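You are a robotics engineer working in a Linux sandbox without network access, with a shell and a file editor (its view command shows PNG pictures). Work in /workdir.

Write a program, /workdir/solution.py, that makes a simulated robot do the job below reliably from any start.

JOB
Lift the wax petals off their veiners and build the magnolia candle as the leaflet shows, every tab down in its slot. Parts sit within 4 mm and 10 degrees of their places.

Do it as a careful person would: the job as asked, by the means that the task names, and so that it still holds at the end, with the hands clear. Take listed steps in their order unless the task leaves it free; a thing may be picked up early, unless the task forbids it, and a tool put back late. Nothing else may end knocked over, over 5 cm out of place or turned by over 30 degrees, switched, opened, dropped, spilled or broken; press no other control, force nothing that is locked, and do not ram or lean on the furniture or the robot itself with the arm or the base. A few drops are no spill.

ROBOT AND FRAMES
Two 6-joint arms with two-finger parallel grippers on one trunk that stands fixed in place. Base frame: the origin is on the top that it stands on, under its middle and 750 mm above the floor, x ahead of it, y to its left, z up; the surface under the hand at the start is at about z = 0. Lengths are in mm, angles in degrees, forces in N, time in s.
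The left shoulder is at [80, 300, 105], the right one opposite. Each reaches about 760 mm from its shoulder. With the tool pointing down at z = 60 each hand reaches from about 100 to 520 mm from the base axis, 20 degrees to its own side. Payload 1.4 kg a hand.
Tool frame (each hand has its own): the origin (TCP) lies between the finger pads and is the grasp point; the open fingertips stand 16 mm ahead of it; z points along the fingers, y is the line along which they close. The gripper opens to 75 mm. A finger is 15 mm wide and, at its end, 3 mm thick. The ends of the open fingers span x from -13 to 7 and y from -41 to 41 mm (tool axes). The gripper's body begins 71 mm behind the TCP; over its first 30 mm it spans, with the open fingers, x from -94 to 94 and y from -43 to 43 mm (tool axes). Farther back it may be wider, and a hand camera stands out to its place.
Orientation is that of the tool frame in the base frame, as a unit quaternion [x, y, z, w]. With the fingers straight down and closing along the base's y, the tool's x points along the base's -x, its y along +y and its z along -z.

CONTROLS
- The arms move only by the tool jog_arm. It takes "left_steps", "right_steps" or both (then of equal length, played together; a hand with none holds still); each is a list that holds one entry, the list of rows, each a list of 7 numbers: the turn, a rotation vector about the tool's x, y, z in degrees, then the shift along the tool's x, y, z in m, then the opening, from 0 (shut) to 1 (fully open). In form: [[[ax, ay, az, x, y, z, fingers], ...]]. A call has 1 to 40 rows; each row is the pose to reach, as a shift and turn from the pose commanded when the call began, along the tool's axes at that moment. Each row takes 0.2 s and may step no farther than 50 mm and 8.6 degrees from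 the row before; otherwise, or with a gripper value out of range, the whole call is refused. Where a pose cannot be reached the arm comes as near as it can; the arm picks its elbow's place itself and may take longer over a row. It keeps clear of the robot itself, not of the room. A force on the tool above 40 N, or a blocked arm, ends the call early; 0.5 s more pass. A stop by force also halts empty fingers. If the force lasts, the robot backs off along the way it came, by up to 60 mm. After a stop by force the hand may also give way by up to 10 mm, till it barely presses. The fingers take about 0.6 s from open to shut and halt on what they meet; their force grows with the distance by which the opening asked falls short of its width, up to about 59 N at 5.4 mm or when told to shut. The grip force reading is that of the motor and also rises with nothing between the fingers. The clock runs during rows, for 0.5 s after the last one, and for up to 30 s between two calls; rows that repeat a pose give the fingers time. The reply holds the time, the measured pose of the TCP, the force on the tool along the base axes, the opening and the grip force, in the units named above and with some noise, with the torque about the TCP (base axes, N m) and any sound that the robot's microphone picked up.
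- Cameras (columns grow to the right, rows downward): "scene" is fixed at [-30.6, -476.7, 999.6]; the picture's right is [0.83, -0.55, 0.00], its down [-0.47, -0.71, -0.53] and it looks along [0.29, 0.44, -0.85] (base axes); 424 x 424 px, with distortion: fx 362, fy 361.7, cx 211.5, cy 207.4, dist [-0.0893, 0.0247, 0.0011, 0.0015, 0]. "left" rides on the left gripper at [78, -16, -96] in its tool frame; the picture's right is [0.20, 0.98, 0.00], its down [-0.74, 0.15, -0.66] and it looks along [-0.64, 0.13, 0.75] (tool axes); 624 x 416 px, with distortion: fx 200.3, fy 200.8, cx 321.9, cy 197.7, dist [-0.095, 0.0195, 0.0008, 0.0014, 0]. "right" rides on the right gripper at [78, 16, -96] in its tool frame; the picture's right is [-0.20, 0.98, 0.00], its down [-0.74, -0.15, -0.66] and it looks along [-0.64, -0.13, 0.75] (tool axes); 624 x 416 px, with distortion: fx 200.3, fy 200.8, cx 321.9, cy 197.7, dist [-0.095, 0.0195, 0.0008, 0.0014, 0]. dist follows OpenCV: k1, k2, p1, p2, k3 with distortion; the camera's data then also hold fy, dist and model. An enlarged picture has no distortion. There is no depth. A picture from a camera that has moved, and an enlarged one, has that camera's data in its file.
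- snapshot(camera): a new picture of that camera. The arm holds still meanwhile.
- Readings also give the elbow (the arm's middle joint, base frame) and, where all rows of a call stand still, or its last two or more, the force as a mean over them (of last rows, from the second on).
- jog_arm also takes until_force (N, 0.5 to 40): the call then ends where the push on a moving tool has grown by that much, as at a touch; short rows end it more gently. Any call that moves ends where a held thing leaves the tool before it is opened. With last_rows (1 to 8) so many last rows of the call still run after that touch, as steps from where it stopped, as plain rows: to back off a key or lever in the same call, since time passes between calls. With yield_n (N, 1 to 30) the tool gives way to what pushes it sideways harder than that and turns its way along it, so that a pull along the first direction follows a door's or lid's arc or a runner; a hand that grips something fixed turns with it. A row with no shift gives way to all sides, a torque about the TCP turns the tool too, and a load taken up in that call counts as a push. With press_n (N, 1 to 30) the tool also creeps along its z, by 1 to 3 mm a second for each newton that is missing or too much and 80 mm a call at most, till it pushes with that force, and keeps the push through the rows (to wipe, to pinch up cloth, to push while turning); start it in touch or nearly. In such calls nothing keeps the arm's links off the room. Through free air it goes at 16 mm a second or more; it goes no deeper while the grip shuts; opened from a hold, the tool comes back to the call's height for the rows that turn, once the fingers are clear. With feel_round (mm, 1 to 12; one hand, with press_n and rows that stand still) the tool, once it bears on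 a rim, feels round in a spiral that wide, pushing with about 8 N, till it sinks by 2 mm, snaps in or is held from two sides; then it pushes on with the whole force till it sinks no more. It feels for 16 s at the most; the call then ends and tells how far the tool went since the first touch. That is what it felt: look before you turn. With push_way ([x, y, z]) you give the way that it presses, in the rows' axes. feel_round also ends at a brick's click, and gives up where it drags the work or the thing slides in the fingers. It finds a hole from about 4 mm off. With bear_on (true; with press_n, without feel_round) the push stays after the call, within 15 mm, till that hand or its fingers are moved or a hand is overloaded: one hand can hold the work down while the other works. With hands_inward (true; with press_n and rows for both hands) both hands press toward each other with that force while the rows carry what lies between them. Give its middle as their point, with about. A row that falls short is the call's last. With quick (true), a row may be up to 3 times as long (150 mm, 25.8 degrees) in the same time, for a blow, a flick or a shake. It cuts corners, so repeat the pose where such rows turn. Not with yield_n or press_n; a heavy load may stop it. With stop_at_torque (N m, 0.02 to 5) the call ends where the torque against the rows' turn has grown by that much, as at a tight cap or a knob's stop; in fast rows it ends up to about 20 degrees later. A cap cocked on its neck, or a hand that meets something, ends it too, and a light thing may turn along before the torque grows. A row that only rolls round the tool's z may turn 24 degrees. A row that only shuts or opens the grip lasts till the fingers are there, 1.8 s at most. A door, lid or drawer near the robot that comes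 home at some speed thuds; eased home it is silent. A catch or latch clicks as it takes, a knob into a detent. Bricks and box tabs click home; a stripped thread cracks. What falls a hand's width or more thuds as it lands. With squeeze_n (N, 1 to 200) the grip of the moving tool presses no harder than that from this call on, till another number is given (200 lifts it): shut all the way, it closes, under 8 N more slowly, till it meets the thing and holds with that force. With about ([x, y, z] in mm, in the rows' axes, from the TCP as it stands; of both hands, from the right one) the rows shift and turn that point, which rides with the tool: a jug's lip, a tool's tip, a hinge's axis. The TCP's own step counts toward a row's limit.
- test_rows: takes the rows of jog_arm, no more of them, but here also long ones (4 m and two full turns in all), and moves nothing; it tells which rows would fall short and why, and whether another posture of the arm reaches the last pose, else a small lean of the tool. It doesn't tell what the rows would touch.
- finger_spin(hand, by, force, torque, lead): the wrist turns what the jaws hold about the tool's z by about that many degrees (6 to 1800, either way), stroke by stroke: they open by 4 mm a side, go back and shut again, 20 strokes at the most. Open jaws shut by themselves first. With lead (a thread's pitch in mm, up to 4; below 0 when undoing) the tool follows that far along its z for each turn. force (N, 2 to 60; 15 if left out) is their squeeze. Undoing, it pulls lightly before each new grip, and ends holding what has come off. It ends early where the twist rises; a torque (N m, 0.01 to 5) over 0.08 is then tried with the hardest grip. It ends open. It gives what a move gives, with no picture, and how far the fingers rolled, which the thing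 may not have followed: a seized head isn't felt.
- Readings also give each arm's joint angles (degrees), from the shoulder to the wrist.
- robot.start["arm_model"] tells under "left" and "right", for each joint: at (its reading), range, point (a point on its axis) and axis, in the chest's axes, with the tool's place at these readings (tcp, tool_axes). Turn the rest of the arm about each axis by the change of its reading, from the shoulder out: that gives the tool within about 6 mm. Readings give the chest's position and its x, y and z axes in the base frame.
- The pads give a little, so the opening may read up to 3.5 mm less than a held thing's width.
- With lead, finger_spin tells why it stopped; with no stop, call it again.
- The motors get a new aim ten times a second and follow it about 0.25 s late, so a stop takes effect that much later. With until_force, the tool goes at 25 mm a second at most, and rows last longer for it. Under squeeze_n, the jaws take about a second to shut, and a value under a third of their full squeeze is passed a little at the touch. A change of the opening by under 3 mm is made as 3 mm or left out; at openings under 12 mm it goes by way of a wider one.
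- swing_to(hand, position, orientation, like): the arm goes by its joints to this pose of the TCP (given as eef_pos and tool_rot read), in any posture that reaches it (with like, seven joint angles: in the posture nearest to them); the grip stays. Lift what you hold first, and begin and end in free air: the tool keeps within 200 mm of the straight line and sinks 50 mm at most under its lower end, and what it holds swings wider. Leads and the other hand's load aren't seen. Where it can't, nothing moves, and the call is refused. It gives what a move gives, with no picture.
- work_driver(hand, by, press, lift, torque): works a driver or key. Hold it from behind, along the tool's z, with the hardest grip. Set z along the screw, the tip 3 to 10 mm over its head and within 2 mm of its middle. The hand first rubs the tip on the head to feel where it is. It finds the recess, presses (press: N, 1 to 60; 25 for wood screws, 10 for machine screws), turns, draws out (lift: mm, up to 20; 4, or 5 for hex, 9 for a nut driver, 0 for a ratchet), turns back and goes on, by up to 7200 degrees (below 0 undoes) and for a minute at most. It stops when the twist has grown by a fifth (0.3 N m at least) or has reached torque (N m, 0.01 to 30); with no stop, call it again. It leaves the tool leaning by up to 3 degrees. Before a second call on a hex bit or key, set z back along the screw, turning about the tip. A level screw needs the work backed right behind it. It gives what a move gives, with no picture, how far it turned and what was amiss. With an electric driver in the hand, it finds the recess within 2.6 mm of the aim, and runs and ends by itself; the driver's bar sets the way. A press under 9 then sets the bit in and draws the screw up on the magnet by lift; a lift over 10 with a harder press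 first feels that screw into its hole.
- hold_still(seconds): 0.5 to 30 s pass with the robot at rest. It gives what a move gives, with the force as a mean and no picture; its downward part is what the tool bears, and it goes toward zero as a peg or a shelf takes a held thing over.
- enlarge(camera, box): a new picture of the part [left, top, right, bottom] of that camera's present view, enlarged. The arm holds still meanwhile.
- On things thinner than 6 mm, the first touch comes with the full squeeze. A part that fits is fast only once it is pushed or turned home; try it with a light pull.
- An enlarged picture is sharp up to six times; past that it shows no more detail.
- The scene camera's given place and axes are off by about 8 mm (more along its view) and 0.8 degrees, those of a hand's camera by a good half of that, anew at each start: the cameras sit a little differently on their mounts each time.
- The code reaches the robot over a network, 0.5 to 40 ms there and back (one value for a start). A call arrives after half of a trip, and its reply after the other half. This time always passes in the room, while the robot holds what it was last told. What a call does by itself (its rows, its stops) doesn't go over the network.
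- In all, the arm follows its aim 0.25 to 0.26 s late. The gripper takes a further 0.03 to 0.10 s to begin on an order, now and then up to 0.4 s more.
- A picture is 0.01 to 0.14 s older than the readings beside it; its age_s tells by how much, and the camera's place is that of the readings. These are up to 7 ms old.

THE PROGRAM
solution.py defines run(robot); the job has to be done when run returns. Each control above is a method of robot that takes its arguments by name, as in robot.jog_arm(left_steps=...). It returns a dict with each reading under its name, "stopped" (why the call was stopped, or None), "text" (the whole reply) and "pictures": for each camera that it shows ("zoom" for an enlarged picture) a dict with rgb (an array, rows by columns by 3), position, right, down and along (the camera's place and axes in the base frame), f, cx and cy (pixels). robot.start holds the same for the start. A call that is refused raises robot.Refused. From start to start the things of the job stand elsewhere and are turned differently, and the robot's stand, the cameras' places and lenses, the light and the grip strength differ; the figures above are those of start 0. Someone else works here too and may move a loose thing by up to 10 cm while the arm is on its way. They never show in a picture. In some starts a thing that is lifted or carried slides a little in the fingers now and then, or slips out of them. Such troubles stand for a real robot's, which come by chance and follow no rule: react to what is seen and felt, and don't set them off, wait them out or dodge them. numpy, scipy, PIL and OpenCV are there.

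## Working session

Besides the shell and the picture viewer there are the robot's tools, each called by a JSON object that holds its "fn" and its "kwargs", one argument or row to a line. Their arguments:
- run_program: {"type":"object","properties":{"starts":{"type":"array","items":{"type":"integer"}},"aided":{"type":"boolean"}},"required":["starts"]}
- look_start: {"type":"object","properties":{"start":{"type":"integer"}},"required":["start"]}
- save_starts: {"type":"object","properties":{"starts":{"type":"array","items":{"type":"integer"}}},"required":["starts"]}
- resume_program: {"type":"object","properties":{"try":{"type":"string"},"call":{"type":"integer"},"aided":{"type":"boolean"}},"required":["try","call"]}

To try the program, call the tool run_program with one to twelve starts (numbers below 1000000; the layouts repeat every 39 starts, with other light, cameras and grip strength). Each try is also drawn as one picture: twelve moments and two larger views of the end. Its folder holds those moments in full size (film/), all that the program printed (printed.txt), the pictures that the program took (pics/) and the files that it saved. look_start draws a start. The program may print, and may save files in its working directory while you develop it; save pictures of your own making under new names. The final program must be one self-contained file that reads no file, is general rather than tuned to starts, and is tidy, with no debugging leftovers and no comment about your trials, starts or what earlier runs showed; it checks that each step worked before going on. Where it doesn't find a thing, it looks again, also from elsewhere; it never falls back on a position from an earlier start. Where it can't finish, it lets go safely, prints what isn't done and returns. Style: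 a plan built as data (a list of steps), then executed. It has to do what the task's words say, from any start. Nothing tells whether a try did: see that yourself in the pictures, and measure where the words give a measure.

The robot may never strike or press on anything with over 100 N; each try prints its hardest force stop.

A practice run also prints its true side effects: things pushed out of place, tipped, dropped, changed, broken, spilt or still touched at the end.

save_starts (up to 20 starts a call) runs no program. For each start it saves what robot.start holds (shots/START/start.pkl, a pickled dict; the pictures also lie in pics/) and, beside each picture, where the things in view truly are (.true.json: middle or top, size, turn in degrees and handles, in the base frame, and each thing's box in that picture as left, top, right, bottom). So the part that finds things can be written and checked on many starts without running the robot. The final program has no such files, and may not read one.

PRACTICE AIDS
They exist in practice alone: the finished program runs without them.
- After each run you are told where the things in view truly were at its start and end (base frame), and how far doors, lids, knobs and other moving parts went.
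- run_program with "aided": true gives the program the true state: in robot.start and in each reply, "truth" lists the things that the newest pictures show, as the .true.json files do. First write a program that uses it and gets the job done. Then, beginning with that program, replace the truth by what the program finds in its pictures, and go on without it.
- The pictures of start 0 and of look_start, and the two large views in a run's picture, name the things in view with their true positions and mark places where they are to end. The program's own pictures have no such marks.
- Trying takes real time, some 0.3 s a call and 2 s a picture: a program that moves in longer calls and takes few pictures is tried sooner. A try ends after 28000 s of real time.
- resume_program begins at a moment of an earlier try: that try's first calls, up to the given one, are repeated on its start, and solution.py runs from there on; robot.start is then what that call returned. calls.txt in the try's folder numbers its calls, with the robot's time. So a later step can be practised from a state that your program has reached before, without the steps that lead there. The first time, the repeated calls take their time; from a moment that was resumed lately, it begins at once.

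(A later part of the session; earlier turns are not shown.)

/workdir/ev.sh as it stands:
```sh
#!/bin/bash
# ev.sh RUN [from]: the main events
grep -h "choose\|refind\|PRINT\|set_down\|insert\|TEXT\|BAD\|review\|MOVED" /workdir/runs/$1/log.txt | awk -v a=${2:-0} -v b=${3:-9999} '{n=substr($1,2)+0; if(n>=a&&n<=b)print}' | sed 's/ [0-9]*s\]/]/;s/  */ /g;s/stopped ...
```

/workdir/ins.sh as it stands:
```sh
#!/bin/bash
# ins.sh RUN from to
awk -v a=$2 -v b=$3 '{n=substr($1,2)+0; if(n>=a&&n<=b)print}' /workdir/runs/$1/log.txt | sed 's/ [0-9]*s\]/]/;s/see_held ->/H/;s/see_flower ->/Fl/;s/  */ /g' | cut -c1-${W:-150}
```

```bash
cd /workdir; cat parts/g_planning.py; cat exp/st.py
```

```text
# ---------------------------------------------------------------- grasps and moves

FINGER_TIP = FINGER[0, 0]
SLOT_DEPTH = 11.7
HOVER = 28.0
SLOTS = {WHITE: OUTER_SLOTS, HEART: [CENTRE_HOLE], PINK: INNER_SLOTS}     # in the order of building
SPINS = {WHITE: np.eye(4)[None], PINK: np.eye(4)[None], HEART: pose(rot("z", np.arange(0, 360, 20)))}
PROPS = {WHITE: [(0, 0), (42, 0), (50, 0), (58, 0), (0, -32), (0, 32)],     # let go with this much more tilt, or roll,
         PINK: [(0, 0), (34, 0), (42, 0), (50, 0), (58, 0)], HEART: [(0, 0)]}       # it still falls back to rest
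TIP_AIR = 0.8       # left between the fingertips and the table
LINE_OF_SIGHT = np.linspace([18, 0, -10], [74, 0, -90], 7)      # from near the fingertips to the hand's camera
WITHDRAWN = pose(at=-50 * UP)


def seat_of(kind, slot):
    """The pose, on the base, of a part whose tab is down in that slot."""
    return SLOTS[kind][slot] @ pose(at=-kind.foot - SLOT_DEPTH * UP)


def standing(kind, slot):
    """The same once it is let go and leans on the slot's outer wall."""
    lean = kind.seated_lean
    return SLOTS[kind][slot] @ pose(rot("y", lean), [-0.09 * lean, 0, -SLOT_DEPTH]) @ pose(at=-kind.foot)


@dataclass(eq=False)
class Grasp:
    pose: np.ndarray    # the tool in the part's frame
    width: float        # of the part between the pads
    opening: float      # on the way in
    give: float         # how much higher it may be taken to spare the table
    cost: float
    for_slots: bool = True
    endwise: bool = False       # the fingers come and go along their length, not from above
    tab_axis: int = None        # of the part, if the fingers close along it on the tab

    def turned(self, spin):
        return replace(self, pose=spin @ self.pose)

    def as_held(self):
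        """The grasp once the fingers are shut: they turn a tab square to their pads."""
        if self.tab_axis is None:
            return self
        normal, closing = np.eye(3)[self.tab_axis], self.pose[:3, 1]
        R = Rotation.from_rotvec(np.cross(closing, normal) * np.sign(closing @ normal)).as_matrix() @ self.pose[:3, :3]
        return replace(self, pose=pose(R, apply(self.pose, FINGER_TIP * UP) * (1 - normal) - FINGER_TIP * R[:, 2]))

    def way_out(self, tool):
        """The direction from which the open fingers come to this pose without brushing what lies between them."""
        if self.endwise:
            return -tool[:3, 2]
        return unit(UP - tool[:3, 1] * tool[2, 1])


PUSHING = Grasp(np.eye(4), 0, 14, 5, 3.0, False, endwise=True)      # from behind
DRAGGING = Grasp(np.eye(4), 0, 2, 5, 7.0, False, endwise=True)      # by the fingertips in a petal's hollow


def tool_at(point, R, depth):
    return pose(R, point - R @ [0.5, 0, FINGER_TIP - depth])


def rim_grasps(kind, along, depths, leans, **sizes):
    """Across the blade by its two rims, with the camera over the tab or over the tip, in sight of one face."""
    rim = kind.body[:, 8:10].mean(1)
    point = np.array([np.interp(along, BLADE_RINGS, rim[:, 0]), 0, np.interp(along, BLADE_RINGS, rim[:, 2])])
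    face, grasps = unit(np.cross(rim[-1] - rim[0], [0, 1, 0])), []
    for lean, spin in itertools.product(leans, (0, 180)):
        T = tool_at(point, rot("y", -lean) @ DOWN @ rot("z", spin), np.interp(lean, (-24, 16), depths))
        sight = abs(angle_between(apply(T, [78, 0, -96]) - kind.middle, face) - 90)
        if sight > 15:
            grasps.append(Grasp(T, cost=abs(lean) / 200 + max(24 - sight, 0) / 14, **sizes))
    return grasps


def tab_grasps(kind, height):
    """By the tab, to draw a petal whose rims are hemmed in out into the open."""
    R = rot("y", kind.rest_tilts[0])
    point = height * UP
    depth = R[2] @ point - (kind.mesh.vertices @ R[2]).min() - TIP_AIR
    grasps = []
    for (lean, spin), roll in itertools.product([(0, 180), (-15, 180), (-30, 180), (-28, 0)], (-20, 0, 20)):
        level = rot("y", lean) @ DOWN @ rot("z", spin)
        corner = [6.7 if spin else -5.0, 0, FINGER_TIP]
        at = [depth * np.tan(np.radians(-lean - (0 if spin else 40))).clip(max=0), 0, -depth] - level @ corner
        at[2] += max(0, -depth - apply(pose(level, at), [-corner[0], 0, FINGER_TIP])[2])
        T = pose(R.T @ rot("x", roll), point) @ pose(level, at)
        grasps.append(Grasp(T, 10, 19, 5 if spin else 2, 1.5 + abs(roll) / 40, False, tab_axis=1))
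    return grasps


def pinches(kind):
    """By the raised rim of a petal that leans on something."""
    blade = (kind.body[:, :9] + kind.body[:, :8:-1]) / 2
    ring, grasps = np.searchsorted(BLADE_RINGS, 0.5), []
    for rim, next_in in ((0, 1), (8, 7)):
        inward = unit(blade[ring, next_in] - blade[ring, rim])
        normal = unit(np.cross(inward, blade[ring + 2, next_in] - blade[ring - 2, next_in]))
        R = np.c_[np.cross(normal, inward), normal, inward]
        grasps += [Grasp(tool_at(blade[ring, rim], R @ rot("y", lean) @ rot("z", spin), 6), 3, 14, 1, 2, False, True)
                   for lean in (-36, -12, 12, 36) for spin in (0, 180)]
    return grasps


def overturned_grasps(kind):
    """By the tab that sticks up from an overturned petal: by its edges to shift it, by its faces to turn it over."""
    steepest = kind.rest_tilts[-1]
    R = rot("y", -steepest)
    stances = [(-42, 0), (-20, 0), (-20, 180), (5, 0), (5, 180), (28, 180)]
    edges = [Grasp(tool_at(-6.5 * UP, R @ rot("x", roll) @ rot("y", lean) @ DOWN @ rot("z", spin), 3),
                   10, 22, 3, 0.3 + abs(roll) / 25, False, tab_axis=1)
             for (lean, spin), roll in itertools.product(stances, (-20, 0, 20))]
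    faces = [Grasp(tool_at(-3.5 * UP, rot("y", steepest - tilt) @ rot("z", spin), 0),
                   3.6, 14, 5, 0.3, False, endwise=True, tab_axis=0)
             for tilt in kind.rest_tilts[1:] for spin in (-90, 90)]
    return edges + faces


GRASPS = {
    WHITE: rim_grasps(WHITE, 0.61, (7, 7), range(-8, 50, 8), width=54.5, opening=66, give=3.5)
    + tab_grasps(WHITE, -2.5) + pinches(WHITE) + overturned_grasps(WHITE),
    PINK: rim_grasps(PINK, 0.75, (8, 4), range(-38, 66, 6), width=38, opening=48, give=1.5)
    + tab_grasps(PINK, 0) + overturned_grasps(PINK),
    HEART: [Grasp(tool_at(17 * UP, rot("y", lean) @ DOWN, max(9 - abs(lean) / 15, 5)), 21, 38, 4, abs(lean) / 40)
            for lean in [*range(-60, 61, 15), -120, -90, 90, 120]]}


def hand_distance(points, width):
    """Least distance from the hand to points in the tool frame; below zero if one is inside it."""
    x, y, z = np.moveaxis(points, -1, 0)
    back, front, inner, outer = (np.interp(-z, -FINGER[:, 0], column) for column in FINGER[:, 1:].T)
    y = abs(y) - width / 2
    finger = np.stack([np.maximum(0.76 * (back - x), x - front), np.maximum(inner - y, y - outer), z - FINGER_TIP], -1)
    palm = np.stack([abs(x) - 100, y - 30, z + 66], -1)
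    return np.minimum(*(norm(np.maximum(d, 0)) + np.minimum(d.max(-1), 0) for d in (finger, palm))).min(-1)


def slot_clearances(kind, grip, width):
    """The hand's distance at a slot from the earlier layers, then from a part in each next slot round."""
    layers = list(SLOTS)[:list(SLOTS).index(kind)]
    below = [apply(standing(k, s), k.skin) for k in layers for s in range(len(SLOTS[k]))]
    groups = [np.concatenate([BASE.vertices] + below)]
    groups += [apply(standing(kind, s), kind.skin) for s in range(1, len(SLOTS[kind]))]
    view = inv(seat_of(kind, 0) @ grip)
    return np.array([hand_distance(apply(view, points), width) for points in groups])


@functools.cache
def clearances_of(kind):
    return np.array([slot_clearances(kind, grasp.pose, grasp.width + 5) - 99 * (not grasp.for_slots)
                     for grasp in GRASPS[kind]])


def crowding(clearances, slot, taken):
    """Cost of working at a slot while those in the set taken are filled."""
    count = clearances.shape[-1]
    least = clearances[..., [0] + [(s - slot) % count for s in taken if s != slot]].min(-1)
    return np.where(least > 0.5, np.exp(-(least.clip(0.5) - 2) / 1.5), np.inf)


def surface(kind, T):
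    return apply(T, np.r_[kind.skin, kind.tab.reshape(-1, 3), kind.tab.mean(1)])


def stamp(heights, kind, T):
    points = surface(kind, T)
    np.maximum.at(heights, cells(points), np.maximum(points[:, 2], 1))
    return heights


def room_under(kind, T):
    """How high anything under a part can reach: nothing is there if it lies flat on the table."""
    points, heights = surface(kind, T), np.full(CELLS, TALL, np.float32)
    flat = points[:, 2].min() < 6 and min(angle_between(T[2, :3], R[2]) for R in rot("y", kind.rest_tilts)) < 5
    np.minimum.at(heights, cells(points), 0 if flat or kind is HEART else np.maximum(points[:, 2] - 4, 0))
    return -widened(-heights, 4)


def above_table(T, grasp, floor=0.0):
    """How far the tool must be raised for its open fingertips to clear the table."""
    return np.maximum(floor + TIP_AIR - apply(T, finger_points(grasp.opening)[:16])[..., 2].min(-1), 0)


def posture_cost(obstacles, tools, opening, rise, on_table):
    """Cost of holding the tool at each pose and rise mm over it; infinite where it can't be done."""
    arm = obstacles.arm
    q = arm.solve(tools)
    free = np.minimum(margin(q), margin(arm.solve(raised(tools, rise))))
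    cost, can = np.full(free.shape, np.inf), free > 1.5
    reach = norm(tools[can][:, :2, 3] - [60, 300 * arm.side])
    total = np.exp(-(free[can] - 2) / 4) + np.maximum(reach - 430, 0) / 200
    fingers, palm = obstacles.hand_room(q[can], opening, obstacles.heights, obstacles.medium)
    total += 0.4 * np.maximum(8 - palm, 0) + np.select([palm < -4, palm < 3], [np.inf, 3])
    body = body_room(arm.side, q[can], opening)
    total += np.where(body < -3, np.inf, np.maximum(20 - body, 0) ** 2 / 100)
    if on_table:
        points, sight = apply(tools[can], finger_points(opening)), apply(tools[can], LINE_OF_SIGHT)
        near = [obstacles.above(heights, points) for heights in (obstacles.tight, obstacles.medium)]
        total += sum(weight * np.clip(-air, 0, 15) for weight, air in zip((0.6, 0.12, 0.03), [fingers] + near))
        total += np.where(fingers < -9, np.inf, 1.5 * (obstacles.above(obstacles.heights, sight) < 0))
    cost[can] = total
    return cost


def table_cost(obstacles, kind, poses, grasp):
    """Cost of a grasp on a part at each pose, and the turn about its own axis that gives it."""
    tools = poses[:, None] @ SPINS[kind] @ grasp.pose
    lift = above_table(tools, grasp, np.minimum(apply(poses, kind.mesh.vertices)[..., 2].min(-1), 3)[:, None])
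    cost = posture_cost(obstacles, raised(tools, lift), grasp.opening, 25, True)
    if grasp.endwise:
        cost += posture_cost(obstacles, tools @ WITHDRAWN, grasp.opening, 25, False)
    cost += np.where(lift > grasp.give, np.inf, 0.5 * (lift / grasp.give) ** 2)
    return cost.min(1), cost.argmin(1)


def sweeping_cost(obstacles, starts, strokes, opening):
    """Cost of the risk that the fingers brush something on these strokes, which would carry it along."""
    path = np.linspace(0, 1, 10)[:, None, None, None] * strokes[:, None] + apply(starts, finger_points(opening))
    return sum(np.clip(-obstacles.above(heights, path).min(0), 0, 15)
               for heights in (obstacles.heights, obstacles.tight)) * 0.7


def pushes(obstacles, kind, T, grasp):
    """Ways to make the SHOVES with a part at T: which of them each makes, its cost, the tool's start and its stroke."""
    points = apply(T, np.r_[kind.skin[::5], kind.tab.mean(1)])
    middle = np.r_[apply(T, kind.middle)[:2], max(points[:, 2].min(), 0)]
    rootward = unit((T[:3, 3] - middle) * [1, 1, 0])
    own = Obstacles(obstacles.arm, stamp(obstacles.heights.copy(), kind, T))
    shoves = np.nonzero((unit(SHOVES) @ rootward > 0.8) | (grasp is PUSHING))[0]
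    gaps, yaws = (13, 22) if grasp is PUSHING else (4, 10, 16), range(0, 360, 30)
    which, gap, lean, yaw = grid(shoves, gaps, range(13), yaws).T
    shifts = SHOVES[which.astype(int)]
    ways = unit(shifts)
    if grasp is PUSHING:
        along, across = (axis @ (middle - points).T for axis in (ways, np.cross(UP, ways)))
        tips = middle - ways * (np.where(abs(across) < 11, along, 0).max(1) + gap)[:, None] + 4 * UP
        strokes, cost = shifts + ways * (gap - 6)[:, None], gap / 100
    else:
        tips, strokes = middle + rootward * gap[:, None], shifts
        tips[:, 2] = widened(stamp(np.zeros(CELLS, np.float32), kind, T), 4)[cells(tips)] + 4
        cost = angle_between(ways, rootward) / 10
    slant = np.ceil(lean / 6)
    R = rot("z", 60 * lean + 30 * slant) @ rot("y", 20 * slant) @ DOWN @ rot("z", yaw)
    starts = pose(R, tips - R @ [0, 0, FINGER_TIP])
    cost += posture_cost(own, starts, grasp.opening, 25, True) + grasp.cost + slant * 0.2
    cost[margin(own.arm.solve(starts @ pose(at=-HOVER * UP))) < 1.5] = np.inf
    for share in (0.5, 1):
        cost += posture_cost(obstacles, pose(at=share * strokes) @ starts, grasp.opening, 25, True) / 2
        overlap = (obstacles.tight[cells(points + share * shifts[:, None])] > 1).mean(1)
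        cost += np.where(overlap < 0.2 + (obstacles.tight[cells(points)] > 1).mean(), 12 * overlap, np.inf)
    possible = cost < np.inf
    cost[possible] += sweeping_cost(obstacles, starts[possible], strokes[possible], grasp.opening)
    best = cost.reshape(-1, len(yaws)).argmin(1) + np.arange(0, len(cost), len(yaws))
    best = best[cost[best] < np.inf]
    return zip(which[best].astype(int), cost[best], starts[best], strokes[best])


def release_cost(obstacles, kind, rests, grasp):
    """Cost of leaving a held part on each resting place, and the pose in which to let it go."""
    level = rot("y", kind.rest_tilts[0])
    props = [level.T @ rot("x", roll) @ rot("y", tilt) @ level for tilt, roll in PROPS[kind]]
    poses = np.array([resting(kind, rests[:, :3, :3] @ prop, apply(rests, kind.middle)) for prop in props])
    costs, spins = map(np.array, zip(*(table_cost(obstacles, kind, T, grasp) for T in poses)))
    costs += norm(PROPS[kind])[:, None] / 25
    best = costs.argmin(0), np.arange(len(rests))
    return costs[best], poses[best] @ SPINS[kind][spins[best]]


def slot_cost(obstacles, kind, base, grasp):
    """Cost of a grasp at each slot, apart from crowding, and the turn that gives it."""
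    seats = base @ np.array([seat_of(kind, s) for s in range(len(SLOTS[kind]))])
    cost = posture_cost(obstacles, seats[:, None] @ SPINS[kind] @ grasp.pose, grasp.width + 5, 32, False)
    return cost.min(1), cost.argmin(1)


class Planner:
    """Finds the cheapest chain of moves that fills a kind's slots. A part that can't go straight to a slot
    is set down on the table, or stood in another slot, and taken anew. A move costs 1 and more for its risks."""

    def __init__(self, kind, base, rests, table_maps, flower_maps):
        self.kind, self.base, self.rests = kind, base, rests
        self.table_maps, self.flower_maps = table_maps, flower_maps
        self.grasps, self.slots = GRASPS[kind], range(len(SLOTS[kind]))
        self.at_rest = np.array([[table_cost(m, kind, rests, g)[0] for g in self.grasps] for m in table_maps.values()])
        self.to_rest = np.array([[release_cost(m, kind, rests, g.as_held())[0] for g in self.grasps]
                                 for m in table_maps.values()])
        self.at_slot = np.array([[slot_cost(m, kind, base, g)[0] for g in self.grasps] for m in flower_maps.values()])
        self.taking = 1 + np.array([grasp.cost for grasp in self.grasps])
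        self.sets = [frozenset(taken) for count in range(len(self.slots), -1, -1)
                     for taken in itertools.combinations(self.slots, count)]
        self.work = {taken: np.stack([self.at_slot[..., s] + crowding(clearances_of(kind), s, taken)
                                      for s in self.slots], -1) for taken in self.sets}
        self.to_finish = {taken: 0.0 if len(taken) == len(self.slots) else 200.0 for taken in self.sets}
        for taken in self.sets[1:] * 4:
            self.to_finish[taken] = min(self.to_finish[taken], self.adding(taken), self.restanding(taken)[0])

    def delivery(self, work, taken):
        """Cost of seating the held part in each slot and finishing from there."""
        return work + [np.inf if s in taken else self.to_finish[taken | {s}] for s in self.slots]

    def adding(self, taken):
        return (self.at_rest.min(-1) + self.taking + self.delivery(self.work[taken], taken).min(-1)).min()

    def restanding(self, taken):
        """(cost, slot, costs by arm and grasp) of the best move of a seated part to another slot."""
        options = [(np.inf, None, None)]
        for slot in taken:
            work = self.work[taken - {slot}]
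            onward = np.delete(self.delivery(work, taken - {slot}), slot, -1).min(-1, initial=np.inf)
            costs = work[..., slot] + self.taking + onward + 1
            options.append((costs.min(), slot, costs))
        return min(options, key=lambda option: option[0])

    def values(self, taken):
        """Cost to finish with a part in each arm and grasp, and with a part on each resting place."""
        in_hand = self.delivery(self.work[taken], taken).min(-1)
        for _ in range(4):
            resting_value = (self.at_rest + (self.taking + in_hand)[..., None]).min((0, 1))
            in_hand = np.minimum(in_hand, (self.to_rest + resting_value).min(-1))
        return in_hand, resting_value

    def destinations(self, arm, grasp, taken, missed):
        """(slot or None, pose) where a part held with this grasp could go, the best first."""
        kind = self.kind
        to_slots, spins = slot_cost(self.flower_maps[arm], kind, self.base, grasp)
        clearances = slot_clearances(kind, grasp.pose, grasp.width + 5) - 99 * (not grasp.for_slots)
        to_slots = self.delivery(to_slots + [crowding(clearances, s, taken) for s in self.slots], taken)
        to_rests, releases = release_cost(self.table_maps[arm], kind, self.rests, grasp)
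        poses = np.r_[[self.base @ seat_of(kind, s) @ SPINS[kind][spins[s]] for s in self.slots], releases]
        costs = np.r_[to_slots, to_rests + np.minimum(self.values(taken)[1], 400)]
        costs += sum(norm(apply(poses, kind.middle) - place) < 12 for place in missed) ** 2
        return [(int(k) if k in self.slots else None, poses[k]) for k in np.argsort(costs)[:25] if costs[k] < np.inf]
import sys,pickle,base64,os;sys.path.insert(0,'/workdir')
os.system('cd /workdir; mkdir -p /tmp/d%d; cat parts/*.py exp/harness.py > /tmp/d%d/dev.py'%(os.getpid(),os.getpid()));sys.path.insert(0,'/tmp/d%d'%os.getpid())
import dev
from dev import *
dev.log=lambda *a:None
def state(run,call):
    f=open('/workdir/runs/%s/states.pkl'%run,'rb');S={}
    try:
        while 1: c,b=pickle.load(f);S[c]=b
    except EOFError: pass
    c=max(k for k in S if k<=call)
    class R: start=None
    return dev._load(R,base64.b64encode(S[c]))[0]
def showmap(b,arm,centre,half=120,without=(),marks=()):
    h=b.obstacles(arm,without).heights;im=cv2.applyColorMap(np.uint8(np.clip(h*3,0,255)),cv2.COLORMAP_JET)
    im=cv2.resize(im,None,fx=12,fy=12,interpolation=cv2.INTER_NEAREST)
    for p in marks: cv2.circle(im,tuple(np.int32((p[:2]-CORNER)*3)[::-1].tolist()),2,(255,255,255),-1)
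    i,j=np.int32((np.array(centre[:2])-CORNER)*3);return im[max(i-half*3,0):i+half*3,j-half*3:j+half*3][::-1,::-1]
g_=dev._g
```

```bash
cd /workdir; W=190 ./ev.sh 073_start162 | sed -n '1,200p' | cut -c1-190 | grep -n -i -E "choose|deliver|right B|left B" | head -60
```

```text
1:[157] C white None [439 150 12] left B phi 8 side 0 cost 5 left 5.3
3:[172] C white None [455 6 14] left B phi 0 side 0 cost 5 left 5.3
4:[181] insert 2 white left B phi -0 side 1
7:[231] C white None [250 -76 12 ] left B phi 8 side 0 cost 3 left 3.2
8:[240] insert 0 white left B phi 8 side 0
11:[290] C white None [144 165 17] left B phi 8 side 0 cost 1 left 1.1
12:[299] insert 1 white left B phi 8 side 0
14:[327] C heart None [ 464 -267 12] right B phi 0 side 0 cost 1 left 1.0
15:[343] insert 0 heart right B phi -0 side 0
16:[361] C pink None [197 52 10] right B phi 22 side 0 cost 8 left 8.1
18:[385] C pink None [119 118 16] right B phi 22 side 0 cost 8 left 8.1
20:[405] C pink None [181 50 15] right B phi 22 side 0 cost 8 left 8.1
22:[428] C pink None [116 128 16] right B phi 22 side 0 cost 8 left 8.1
24:[452] C pink None [174 54 14] right B phi 22 side 0 cost 8 left 8.1
26:[471] C pink None [118 128 13] right B phi 22 side 0 cost 8 left 8.1
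28:[494] C pink None [178 54 15] right B phi 22 side 0 cost 8 left 8.1
30:[517] C pink None [118 129 12] right B phi 22 side 0 cost 8 left 8.1
34:[540] C pink None [174 55 10 ] right B phi 22 side 0 cost 8 left 8.1
36:[563] C pink None [120 129 13] right B phi 22 side 0 cost 8 left 8.1
38:[583] C pink None [177 53 15 ] right B phi 22 side 0 cost 8 left 8.1
40:[606] C pink None [119 126 13] right B phi 22 side 0 cost 8 left 8.1
41:[620] insert 2 pink right B phi 23 side -1
44:[686] C pink None [435 -53 8] right B phi 40 side 0 cost 5 left 4.0
52:[789] C pink None [ 570 -337 8] right B phi 34 side 0 cost 3 left 1.6
```

```bash
cd /workdir; cat parts/h_workshop.py
```

```text
# ---------------------------------------------------------------- knowing the workplace

GOOD_FIT = {WHITE: 0.58, PINK: 0.58, HEART: 0.45}
FINGER_SIGHTINGS = {1: 30, 3: 55, 5: FULL_OPENING}     # the opening to show after so many sightings of the base
BASE_TIERS = ((64, 14), (42, 28), (26, 36))


@dataclass(eq=False)
class Part:
    kind: Kind
    estimate: Estimate          # in the robot's frame while loose, in the flower base's once in a slot
    slot: int = None
    inspected: bool = False
    pushed: int = 0             # how often it has been pushed without being taken

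    @property
    def middle(self):
        return apply(self.estimate.pose, self.kind.middle)


class Workplace:
    """What is known of the table, and the ways to learn more. One arm works while the other is folded away."""

    def __init__(self, robot):
        self.arms = [Arm(robot, name) for name in SIDES]
        self.arm, self.room, self.base = self.arms[0], Room(), None
        self.parts, self.sightings, self.overviews, self.blanks = [], [], [], []
        self.searches = self.inspections = 0
        self.parking, self.boxed_in = {arm: FOLDED for arm in self.arms}, False
        self.held = self.grip = None        # the part in hand, and its pose in the tool frame

    def loose(self, kind=None):
        return [part for part in self.parts if part.slot is None and kind in (None, part.kind)]

    def seated(self, kind=None):
        return [part for part in self.parts if part.slot is not None and kind in (None, part.kind)]

    def missing(self, kind):
        return len(SLOTS[kind]) - sum(part.kind is kind for part in self.parts)

    def placed(self, part):
        return part.estimate.pose if part.slot is None else self.base @ part.estimate.pose

    def bodies(self, but=None):
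        return [(part.kind.mesh, self.placed(part)) for part in self.parts if part is not but]

    def in_hand(self):
        return [(self.held.kind.mesh, self.arm.tool() @ self.grip.pose)] if self.held else []

    def load(self):
        return apply(self.grip.pose, self.held.kind.mesh.vertices[::3]) if self.held else None

    def obstacles(self, arm, without=(), finished=False):
        """The map for one arm, leaving out some parts, or with the flower as it will be once it is finished."""
        heights = self.room.heights()
        for kind in SLOTS if finished else ():
            for slot in range(len(SLOTS[kind])):
                stamp(heights, kind, self.base @ standing(kind, slot))
        for radius, height in BASE_TIERS if self.base is not None else ():
            tier = disc(self.base[:3, 3], radius)
            heights[tier] = np.maximum(heights[tier], height)
        for part in self.parts:
            if part not in without:
                stamp(heights, part.kind, self.placed(part))
        other, = (a for a in self.arms if a is not arm)
        elbow, wrist, tool = chain(other.side, self.parking[other])
        for point, radius in ((elbow, 75), (wrist, 75), (tool[:3, 3], 70)):
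            heights[disc(point, radius)] = TALL
        return Obstacles(arm, heights)

    def edge_away(self):
        """Takes the hand a little aside, into freer air and rather toward its own shoulder."""
        arm = self.arm
        obstacles, load, tools = self.obstacles(arm), self.load(), pose(at=SHOVES + 12 * UP) @ arm.tool()
        q = arm.solve(tools)
        q, tools = q[margin(q) > 2], tools[margin(q) > 2]
        appeal = body_room(arm.side, q, arm.width) - norm(tools[:, :2, 3] - [60, 300 * arm.side]) / 100
        for narrow, weight in ((True, 3), (False, 0.3)):
            appeal += weight * obstacles.in_transit(q, arm.width, load, narrow).clip(-30, 5)
        for stop in q[np.argsort(-appeal)]:
            if arm.can_follow([stop] + obstacles.lifted(stop, 90, load)):
                return arm.follow([stop], pace=7)

    def travel(self, q):
        arm = self.arm
        if arm.too_close:
            self.edge_away()
        route = self.obstacles(arm).route(q, max(arm.opening, arm.width), self.load()) if margin(q) > 0 else None
        self.boxed_in = route is None
        if route is None:
            raise Setback(f"there is no free way for the {arm.name} arm")
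        arm.follow(route)

    def reachable(self, arm, tools, opening):
        """Whether there is a free way to the first of these tool poses, and the robot would go on through the rest."""
        q = arm.solve(np.array(tools))
        route = self.obstacles(arm).route(q[0], opening, self.load()) if margin(q).min() > 0 else None
        if route is None or body_room(arm.side, q, opening).min() > 30:
            return route is not None
        self.use(arm)
        if not self.held and arm.opening != opening:
            arm.set_fingers(opening)
        return arm.can_follow(route + list(q[1:]))

    def park(self):
        """Folds the working arm, as far to its own side as there is room."""
        arm, obstacles = self.arm, self.obstacles(self.arm)
        sweep = FOLDED + np.outer(np.arange(0, 41, 2), [arm.side, 0, 0, 0, 0, 0])
        free = np.minimum.accumulate(obstacles.in_transit(sweep, FULL_OPENING)) > 30
        postures = (q for q in sweep[free][::-4] if obstacles.route(q, FULL_OPENING) is not None)
        self.parking[arm] = next(postures, FOLDED)
        if abs(arm.q - self.parking[arm]).max() > 3:
            self.travel(self.parking[arm])

    def use(self, arm):
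        if arm is not self.arm:
            self.park()
            self.arm = arm
            arm.synchronise()       # a stop of the other arm changes this one's commanded pose too

    def fold_arms(self):
        for arm in self.arms:
            arm.synchronise()
            wide_view(arm)
            arm.follow(self.obstacles(arm).lifted(arm.q, 70) + [FOLDED])

    def view(self, target, distances, aside=(0, 0), arms=None):
        """Brings a hand's camera over the target, or that far aside of it, as nearly as can be."""
        options = []
        for arm in [self.arm] if self.held else arms or self.arms:
            q, eyes = self.obstacles(arm).viewpoints(target, distances, FULL_OPENING, self.load())
            cost = angle_between(eyes - target, np.r_[aside, distances[0]]) / 4 + abs(q - arm.q).max(1) / 100
            cost += 1.5 * (arm is not self.arm) + np.maximum(abs(q[:, 0]) - 60, 0) / 20
            options += [(cost[k], arm, q[k]) for k in np.argsort(cost)[:3]]
        for _, arm, q in sorted(options, key=lambda option: option[0]):
            try:
                self.use(arm)
                arm.opening = 0 if self.held else FULL_OPENING
                return self.travel(q)
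            except Setback:
                continue
        raise Setback("no camera can be brought over that place")

    def sight_base(self, expected):
        """Looks for the base from here, first where it is expected; says whether it was seen."""
        arm = self.arm
        for spots in (lambda: expected, lambda: lime_spots(wide_view(arm))[:3]):
            for spot in spots():
                picture = close_view(arm, spot, 80)
                fit = find_base(picture, spot)
                if fit.score > 0.58 and angle_between(fit.pose[:3, 2], UP) < 14 and abs(fit.pose[2, 3]) < 50:
                    self.sightings.append(Sighting(picture, fit, True))
                    self.base = calibrate(self.arms, self.sightings, fit.pose if self.base is None else self.base)
                    return True
        return False

    def locate_base(self):
        for x, y in itertools.product((320, 230, 400), (80, -80, 240, -240)):
            self.view(np.array([x, y, 0.0]), (330, 400), arms=[self.arms[y < 0]])
            if self.sight_base([]):
                return self.arms.sort(key=lambda arm: -arm.side * self.base[1, 3])
        raise Setback("the flower base is nowhere to be seen")

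    def calibrate_arm(self, which):
        """Shows the base to one arm's camera from postures as unlike as can be, and the fingers too."""
        arm, middle = self.arms[which], apply(self.base, BASE_MIDDLE)
        self.use(arm)
        q, eyes = self.obstacles(arm).viewpoints(middle, (170, 230, 300, 400), FULL_OPENING)
        usable = (angle_between(eyes - middle, UP) < 50) & (abs(q[:, 0]) < 88)
        q, appeal = q[usable], -norm(eyes - middle)[usable] / 6
        novelty, seen = -norm(q[:, 3:] - [60, 0, 0]), 0
        for attempt in range(14):
            posture = q[(novelty + appeal).argmax()]
            unlike = norm((q - posture) * [2, 1.5, 1.5, 1.5, 1, 0.4])
            novelty = np.minimum(novelty, unlike) if attempt else unlike
            try:
                self.travel(posture)
            except Setback:
                continue
            if self.sight_base([apply(self.base, BASE_MIDDLE)]):
                seen += 1
                if seen in FINGER_SIGHTINGS:
                    self.sight_fingers(FINGER_SIGHTINGS[seen])
            if seen == 8:
                break
        if seen < 4:
            raise Setback(f"the {arm.name} arm has seen too little of the flower base")
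        self.room = Room()
        for picture in self.overviews:
            self.room.carve(picture, bare_table(picture))

    def sight_fingers(self, opening):
        arm = self.arm
        arm.set_fingers(opening)
        picture = close_view(arm, apply(arm.tool(), [0, 0, -5]), 50)
        fit = find_fingers(picture)
        if fit.score > 0.5:
            self.sightings.append(Sighting(picture, fit, False))
            self.base = calibrate(self.arms, self.sightings, self.base)
        self.overviews.append(wide_view(arm))
        arm.opening = FULL_OPENING

    def survey(self, which):
        """Maps one arm's half of the table, working outward from the base."""
        arm, (x, y) = self.arms[which], self.base[:2, 3]
        self.room.seen[disc((x, y), 72)] = 0
        for row, across in enumerate(a for a in np.arange(-400, 401, 160) * arm.side if (y + a) * arm.side > -50):
            for along in (-140, 120)[::(-1) ** row]:
                self.scan(np.array([x + along, y + across, 0]), arms=[arm])

    def search(self, kind):
        """Looks the table over again, from other places each time, until no part of this kind is missing."""
        self.blanks, self.searches = [], self.searches + 1
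        aside = rot("z", 137 * self.searches)[:2, 0] * 70
        targets = list(self.base[:3, 3] + grid([-150, 0, 130], np.arange(-480, 481, 160), [0]))
        while targets and self.missing(kind):
            here = self.arm.tool()[:3, 3]
            self.scan(targets.pop(int(norm(np.array(targets) - here).argmin())), aside)

    def scan(self, target, aside=(0, 0), arms=None):
        """Maps what shows round a target, and looks closely at each patch of colour that isn't accounted for."""
        try:
            self.view(target, (280, 340), aside, arms)
        except Setback:
            return
        picture = wide_view(self.arm)
        self.room.carve(picture, bare_table(picture))
        eye, spots = picture.camera[:3, 3], colour_spots(picture)
        for kind, place in sorted(spots, key=lambda spot: list(SLOTS).index(spot[0])):
            kinds = [k for k in {kind, WHITE if kind is PINK else kind} if self.missing(k)]
            alike = [(kind.mesh, self.placed(part)) for part in self.parts if part.kind is kind]
            known = picture.lookup(cover_of(picture, alike), place) < 1000
            tried = sum(norm(blank - place) < 25 for blank in self.blanks)
            on_table = (self.room.seen[disc(place, 60)] == 0).mean() > 0.15
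            if kinds and on_table and not known and tried < 2 and angle_between(eye - place, UP) < 42:
                if not self.identify(kinds, place):
                    self.blanks.append(place)

    def fits_near(self, kind, place, pictures, others):
        """The best fit of a part on the table there and, close to the flower, of one that has fallen on it."""
        floors = (0, 18, 36) if norm(place[:2] - self.base[:2, 3]) < 100 else (0,)
        return [find_part(kind, place, pictures, others, floor) for floor in floors]

    def identify(self, kinds, place):
        picture = close_view(self.arm, place, 60)
        self.room.carve(picture, bare_table(picture))
        fits = [Part(kind, fit) for kind in kinds for fit in self.fits_near(kind, place, [picture], self.bodies())]
        part = max(fits, key=lambda part: part.estimate.score)
        apart = all(norm(apply(self.placed(p), p.kind.middle) - part.middle) > 16 for p in self.parts)
        if part.estimate.score > GOOD_FIT[part.kind] and part.middle[2] < 75 and apart:
            self.parts.append(part)
            self.room.seen = np.minimum(self.room.seen, room_under(part.kind, part.estimate.pose))
            return True
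        return False

    def measure(self, part, degrees, mm, least):
        """Fits a loose part anew from here, allowing for that much error. Where it was, it may be partly hidden."""
        kind, prior = part.kind, part.estimate.loosened(degrees, mm, part.kind.middle)
        picture = close_view(self.arm, apply(prior.pose, kind.mesh.vertices), 14)
        fit = track(picture, kind.whole, prior, cover_of(picture, self.bodies(part)), search_steps(mm))
        as_expected = norm(apply(fit.pose, kind.middle) - part.middle) < 2 + mm
        if fit.score < (least if as_expected else GOOD_FIT[kind] - 0.1):
            raise Setback(f"the {kind.name} isn't where it was")
        part.estimate = fit

    def inspect(self, part, twice):
        """Looks down on a loose part, for its pose and the room round it; forgets it if it isn't there."""
        kind, place, others, pictures = part.kind, part.middle, self.bodies(part), []
        for aside in ((0, 0), rot("z", 137 * self.inspections)[:2, 0] * 110):
            self.view(place, (170, 220, 290), aside)
            pictures.insert(0, close_view(self.arm, place, 75))
            self.room.carve(pictures[0], bare_table(pictures[0]))
            covers = [cover_of(picture, others) for picture in pictures]
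            fits = [refit(kind, part.estimate.loosened(3, 3, kind.middle), pictures, covers, search_steps(3)),
                    *self.fits_near(kind, place, pictures, others)]
            part.estimate = max(fits, key=lambda fit: fit.score)
            if part.estimate.score < 0.3 or part.estimate.score > GOOD_FIT[kind] + 0.1 and not twice:
                break
        self.inspections += 1
        if part.estimate.score < GOOD_FIT[kind] - 0.08:
            self.parts.remove(part)
            return self.scan(place)
        self.room.seen = np.minimum(self.room.seen, room_under(kind, part.estimate.pose))
        part.inspected = True


def search_steps(mm):
    """Reaches for tracking something that may be about that far from where it is expected."""
    return (6, 5, 4, 2.5, 1.5, 0.8, 0.6, 0.6) if mm > 2 else (3, 2.5, 1.5, 0.8, 0.6, 0.6)
```

```bash
cd /workdir; cat exp/harness.py | head -120; W=200 ./ins.sh 073_start162 361 386 | cut -c1-200
```

```text
# ================================================================ practice harness
import time, pickle, traceback, builtins
np.set_printoptions(precision=2, suppress=True, linewidth=200)
LIMIT=1700
RESUME=None
class _S: f=None; calls=0; t=0; n=0; last=None; b=None; depth=0; truth=None; pics=0; shots=[]; keep=[]
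def log(*a):
    if _S.f is None: _S.f=open("log.txt","w")
    _S.f.write("[%d %.0fs] "%(_S.calls,_S.t)+" "*_S.depth+" ".join("%.2f"%x if isinstance(x,(float,np.floating)) else str(x) for x in a)+"\n");_S.f.flush()
import sys as _sys
def print(*a):
    log("PRINT",*a); builtins.print(*a)
    if _sys.exc_info()[0] not in (None,Setback): log(traceback.format_exc());builtins.print(traceback.format_exc()[-500:])
_KNOWN=[]
def _watch(truth):
    for t in truth:
        if "petal" in t["name"] or "heart" in t["name"] or "centre" not in t: continue
        c=np.array(t["centre"],float);same=[k for k in _KNOWN if k["name"]==t["name"] and norm(k["c"]-c)<40]
        if not same: _KNOWN.append(dict(name=t["name"],c=c,yaw=t["yaw"],c0=c,yaw0=t["yaw"]));continue
        k=min(same,key=lambda k:norm(k["c"]-c));w=lambda a:(a+180)%360-180
        if norm(k["c"]-c)>2.5 or abs(w(k["yaw"]-t["yaw"]))>2.5:
            log("MOVED",t["name"],k["c"],"->",c,"total",norm(c-k["c0"]),"mm",w(t["yaw"]-k["yaw0"]),"deg");k["c"],k["yaw"]=c,t["yaw"]
class _Robot:
    def __init__(s,r): s.r=r;s.start=r.start;s.Refused=r.Refused
    def __getattr__(s,name):
        def call(**k):
            _S.calls+=1
            if _S.calls>LIMIT: raise RuntimeError('call limit')
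            r=getattr(s.r,name)(**k);_S.pics+=name in("snapshot","enlarge")
            if "time_s" in r: _S.t=r["time_s"];_S.last=r
            if r.get("truth"): _S.truth=r["truth"];_watch(r["truth"])
            if r.get("stopped"): log("STOPPED",name,r["stopped"])
            for line in r.get("text","").split("\n"):
                if any(w in line for w in("sound","thud","click","crack","short by","heard")): log("TEXT",line[:200])
            return r
        return call
def _att(T): return "yaw %.0f tilt %.1f roll %.1f"%(np.degrees(np.arctan2(-T[0,1],T[1,1])),np.degrees(np.arctan2(-T[2,0],T[2,2])),np.degrees(np.arcsin(np.clip(T[2,1],-1,1))))
def _g(G): return "%s phi %.0f side %.0f at %s"%("B" if G[0,0]>0 else "A",np.degrees(np.arctan2(G[0,2],-G[2,2])),np.degrees(np.arcsin(G[1,2])),apply(G,[0,0,FINGER_TIP]))
def _truth(kind,T):
    ts=[t for t in _S.truth or [] if kind.name in t["name"]]
    if not ts: return ""
    t=min(ts,key=lambda t:norm(np.array(t["centre"])-T[:3,3]));return "true %s yaw %s tilt %s"%(t["centre"],t["yaw"],t["tilt"])
def _wrap(cls,name,before=None,after=None):
    f=getattr(cls,name)
    def g(s,*a,**k):
        if before: log(name,*before(s,*a,**k))
        _S.depth+=1
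        try: r=f(s,*a,**k)
        finally: _S.depth-=1
        if after: log(name,"->",*after(s,r,*a,**k))
        return r
    setattr(cls,name,g)
_track=track
def track(picture,body,prior,cover,*a,**k):
    fit=_track(picture,body,prior,cover,*a,**k)
    if getattr(picture,"fits",None) is None: picture.call=_S.calls;picture.fits={};_flush();_S.shots.append(picture)
    key=body[0][0]
    if key not in picture.fits or fit.score>picture.fits[key][0].score or key in(WHITE.crown,PINK.crown): picture.fits[key]=(fit,body,cover,prior)
    return fit
def _flush():
    if _S.f is None: return _S.shots.clear()
    for p in _S.shots:
        rec=dict(q=p.q,offsets=p.arm.offsets,mount=p.arm.mount,way=p.way,command=p.command,arm=p.arm.name,camera=p.camera,tool=p.arm.tool(p.q),width=p.width,focal=p.focal,centre=p.centre,balance=p.arm.balance,jpg=cv2.imencode(".jpg",p.rgb[:,:,::-1],[1,97,cv2.IMWRITE_JPEG_SAMPLING_FACTOR,cv2.IMWRITE_JPEG_SAMPLING_FACTOR_444])[1],call=p.call,fits=[])
        for fit,body,cover,prior in p.fits.values():
            names=[("base" if m is BASE else next((k.name+(" crown" if m is k.crown else "") for k in SLOTS if m in(k.mesh,k.crown)),"fingers"),P) for m,P in body]
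            rec["fits"].append(dict(body=names,pose=fit.pose,score=fit.score,prior=(prior.pose,prior.cov),uv=np.float32(p.project(apply(fit.pose,visible_outline(p,body,fit.pose,cover)[0])))))
        with open("shots.pkl","ab") as f: pickle.dump(rec,f)
    _S.shots.clear()
def _force(s): return np.array(_S.last[s.arm.name+"_wrist_force"])
_wrap(Builder,"sight_base",after=lambda s,r,e:(s.arm.name,r,s.arm.q.round(),s.base[:2,3] if r else "",heading(s.base) if r else "",s.arm.offsets))
_wrap(Builder,"scan",before=lambda s,t,*a,**k:(t,))
_wrap(Builder,"identify",after=lambda s,r,k,p:(p,)+((s.parts[-1].kind.name,s.parts[-1].estimate.score,s.parts[-1].estimate.pose[:3,3],_att(s.parts[-1].estimate.pose)) if r else ("no",)))
_wrap(Builder,"inspect",after=lambda s,r,p,**k:(s.arm.name,p.kind.name,p in s.parts,p.estimate.score,p.estimate.pose[:3,3],_att(p.estimate.pose),"low",apply(p.estimate.pose,p.kind.mesh.vertices)[:,2].min(),_truth(p.kind,p.estimate.pose)))
_wrap(Builder,"choose",after=lambda s,r,k,ps:(k.name,r.part.slot,r.part.estimate.pose[:3,3],r.arm.name,_g(r.grasp.pose),"" if r.grasp.for_slots else "TAB" if r.stroke is None else "PUSH %s"%r.stroke,"cost %.1f left %.1f"%(s.rating(r),s.planner.to_finish[s.taken(k)])))
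_wrap(Builder,"refind_base",before=lambda s:(s.base[:2,3],heading(s.base)),after=lambda s,r:(s.base[:2,3],heading(s.base)))
_wrap(Builder,"measure",after=lambda s,r,p,*a:(p.estimate.score,p.estimate.pose[:3,3],_att(p.estimate.pose),"low",apply(p.estimate.pose,p.kind.mesh.vertices)[:,2].min()))
_wrap(Builder,"close_on",before=lambda s,p,g,T:(s.arm.q.round(),_g(inv(T)@s.arm.tool()),"F",_force(s)))
_wrap(Builder,"see_held",after=lambda s,r,*a:(s.grip.score,"w",s.arm.width,_g(inv(s.grip.pose)),*((lambda T:("foot",apply(T,s.held.kind.foot),_att(T)))(inv(_S.flower.pose@SLOTS[s.held.kind][_S.slot])@s.arm.tool()@s.grip.pose) if _S.slot is not None else ()),"F",_force(s)))
def _fl(s,r,*a): _S.flower=s.flower;return (s.flower.score,to_twist(inv(s.base)@s.flower.pose)*np.r_[[57.3]*3,1,1,1])
_wrap(Builder,"see_flower",after=_fl)
def _ins(s,slot,seat): _S.slot=slot;return (slot,s.held.kind.name,s.arm.name,_g(inv(s.grip.pose)))
_lw=Builder.lower
def _lower(s,a):
    _lw(s,a);log("enter ->",s.height()<-2.8,a)
Builder.lower=_lower
_wrap(Builder,"review",before=lambda s,ps:(len(ps),))
_S.slot=None
_wrap(Builder,"insert",before=_ins)
def _fe(s,k): _S.slot=None;_save(s);return (k.name,"cpu %.0f pics %d"%(time.process_time(),_S.pics))
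_wrap(Builder,"take_stock",before=_fe)
_wrap(Builder,"set_down",before=lambda s,goal,g:(goal[:3,3],_att(goal)))
_sw=seating_error
def seating_error(k,s,T):
    e=_sw(k,s,T)
    if e[1]>1e-6: _S.err[k,s]=np.array(e)
    return e
_S.err={}
_wrap(Builder,"check_seated",after=lambda s,r,ps:[x for p in ps for x in(p.kind.name[:5],p.slot,p.estimate.score,_S.err.get((p.kind,p.slot)),"BAD" if p in r else "ok",_truth(p.kind,s.placed(p)) if len(ps)==1 else "|")])
_ea=Builder.edge_away
def _edge(s):
    q=s.arm.q;_ea(s)
    if s.arm.q is not q: log("EDGE",s.arm.tool()[:3,3]-s.arm.tool(q)[:3,3])
Builder.edge_away=_edge
_wrap(Builder,"back_off",before=lambda s:(s.arm.width,))
_wrap(Arm,"settle",after=lambda s,r,f,g,*a,**k:(s.miss(f,g),))
_S.way={}
_rd=Arm.read
def _read(s,r):
    q=getattr(s,"q",None);_rd(s,r)
    if q is not None:
        w=_S.way.setdefault(s.name,np.zeros(6));w[:]=np.clip(w+s.q-q,-.5,.5)
Arm.read=_read
_pi=Picture.__init__
def _pinit(s,arm,data):
    _pi(s,arm,data)
    s.way=_S.way.get(arm.name,np.zeros(6)).copy();s.command=arm.command
Picture.__init__=_pinit
import io,copy,zlib,base64
[361] Fl 0.51 [-0.12 0.71 0.27 -0.5 -1.41 -0.23]
[361] check_seated -> heart 0 0.52 [-0.14 0.41 0.5 ] ok true [335.0, 45.0, 50.0] yaw -118.0 tilt 0
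[361] take_stock pink petal cpu 78 pics 143
[361] choose -> pink petal None [197.86 52.7 10.61] right B phi 22 side 0 at [23.22 -0. 31.34] cost 8.0 left 8.1
[365] measure -> 0.92 [198.6 52.03 9.49] yaw -115 tilt 60.1 roll -0.9 low 1.50
[366] settle -> [ 0.41 0.01 -0.13 0.76 0.64 -0.22]
[367] measure -> 0.89 [198.76 52.3 9.41] yaw -115 tilt 60.2 roll -1.0 low 1.29
[372] settle -> [ 0.7 -0.29 0.11 0.83 2.74 -0.82]
[372] close_on [ 69. -4. 139. 6. -1. 9.] B phi 23 side 0 at [22.99 0.39 34.92] F [-2.6 -4.5 6.8]
[375] H 0.93 w 38.10 B phi 23 side 1 at [22.99 -0.25 35.48] F [ 0.5 0.2 -2.4]
[375] set_down [116.86 120.76 7.86] yaw -60 tilt 59.8 roll 0.0
[380] settle -> [ 0.11 0.5 0.47 -0.47 0.22 -1.8 ]
[382] take_stock pink petal cpu 84 pics 146
[385] inspect -> right pink petal True 0.81 [119.83 118.52 16.51] yaw -61 tilt 63.5 roll -1.2 low 5.29 true [140.0, 99.0, 2.0] yaw -62.0 tilt 59
[385] choose -> pink petal None [119.83 118.52 16.51] right B phi 22 side 0 at [23.22 -0. 31.34] cost 8.0 left 8.1
```

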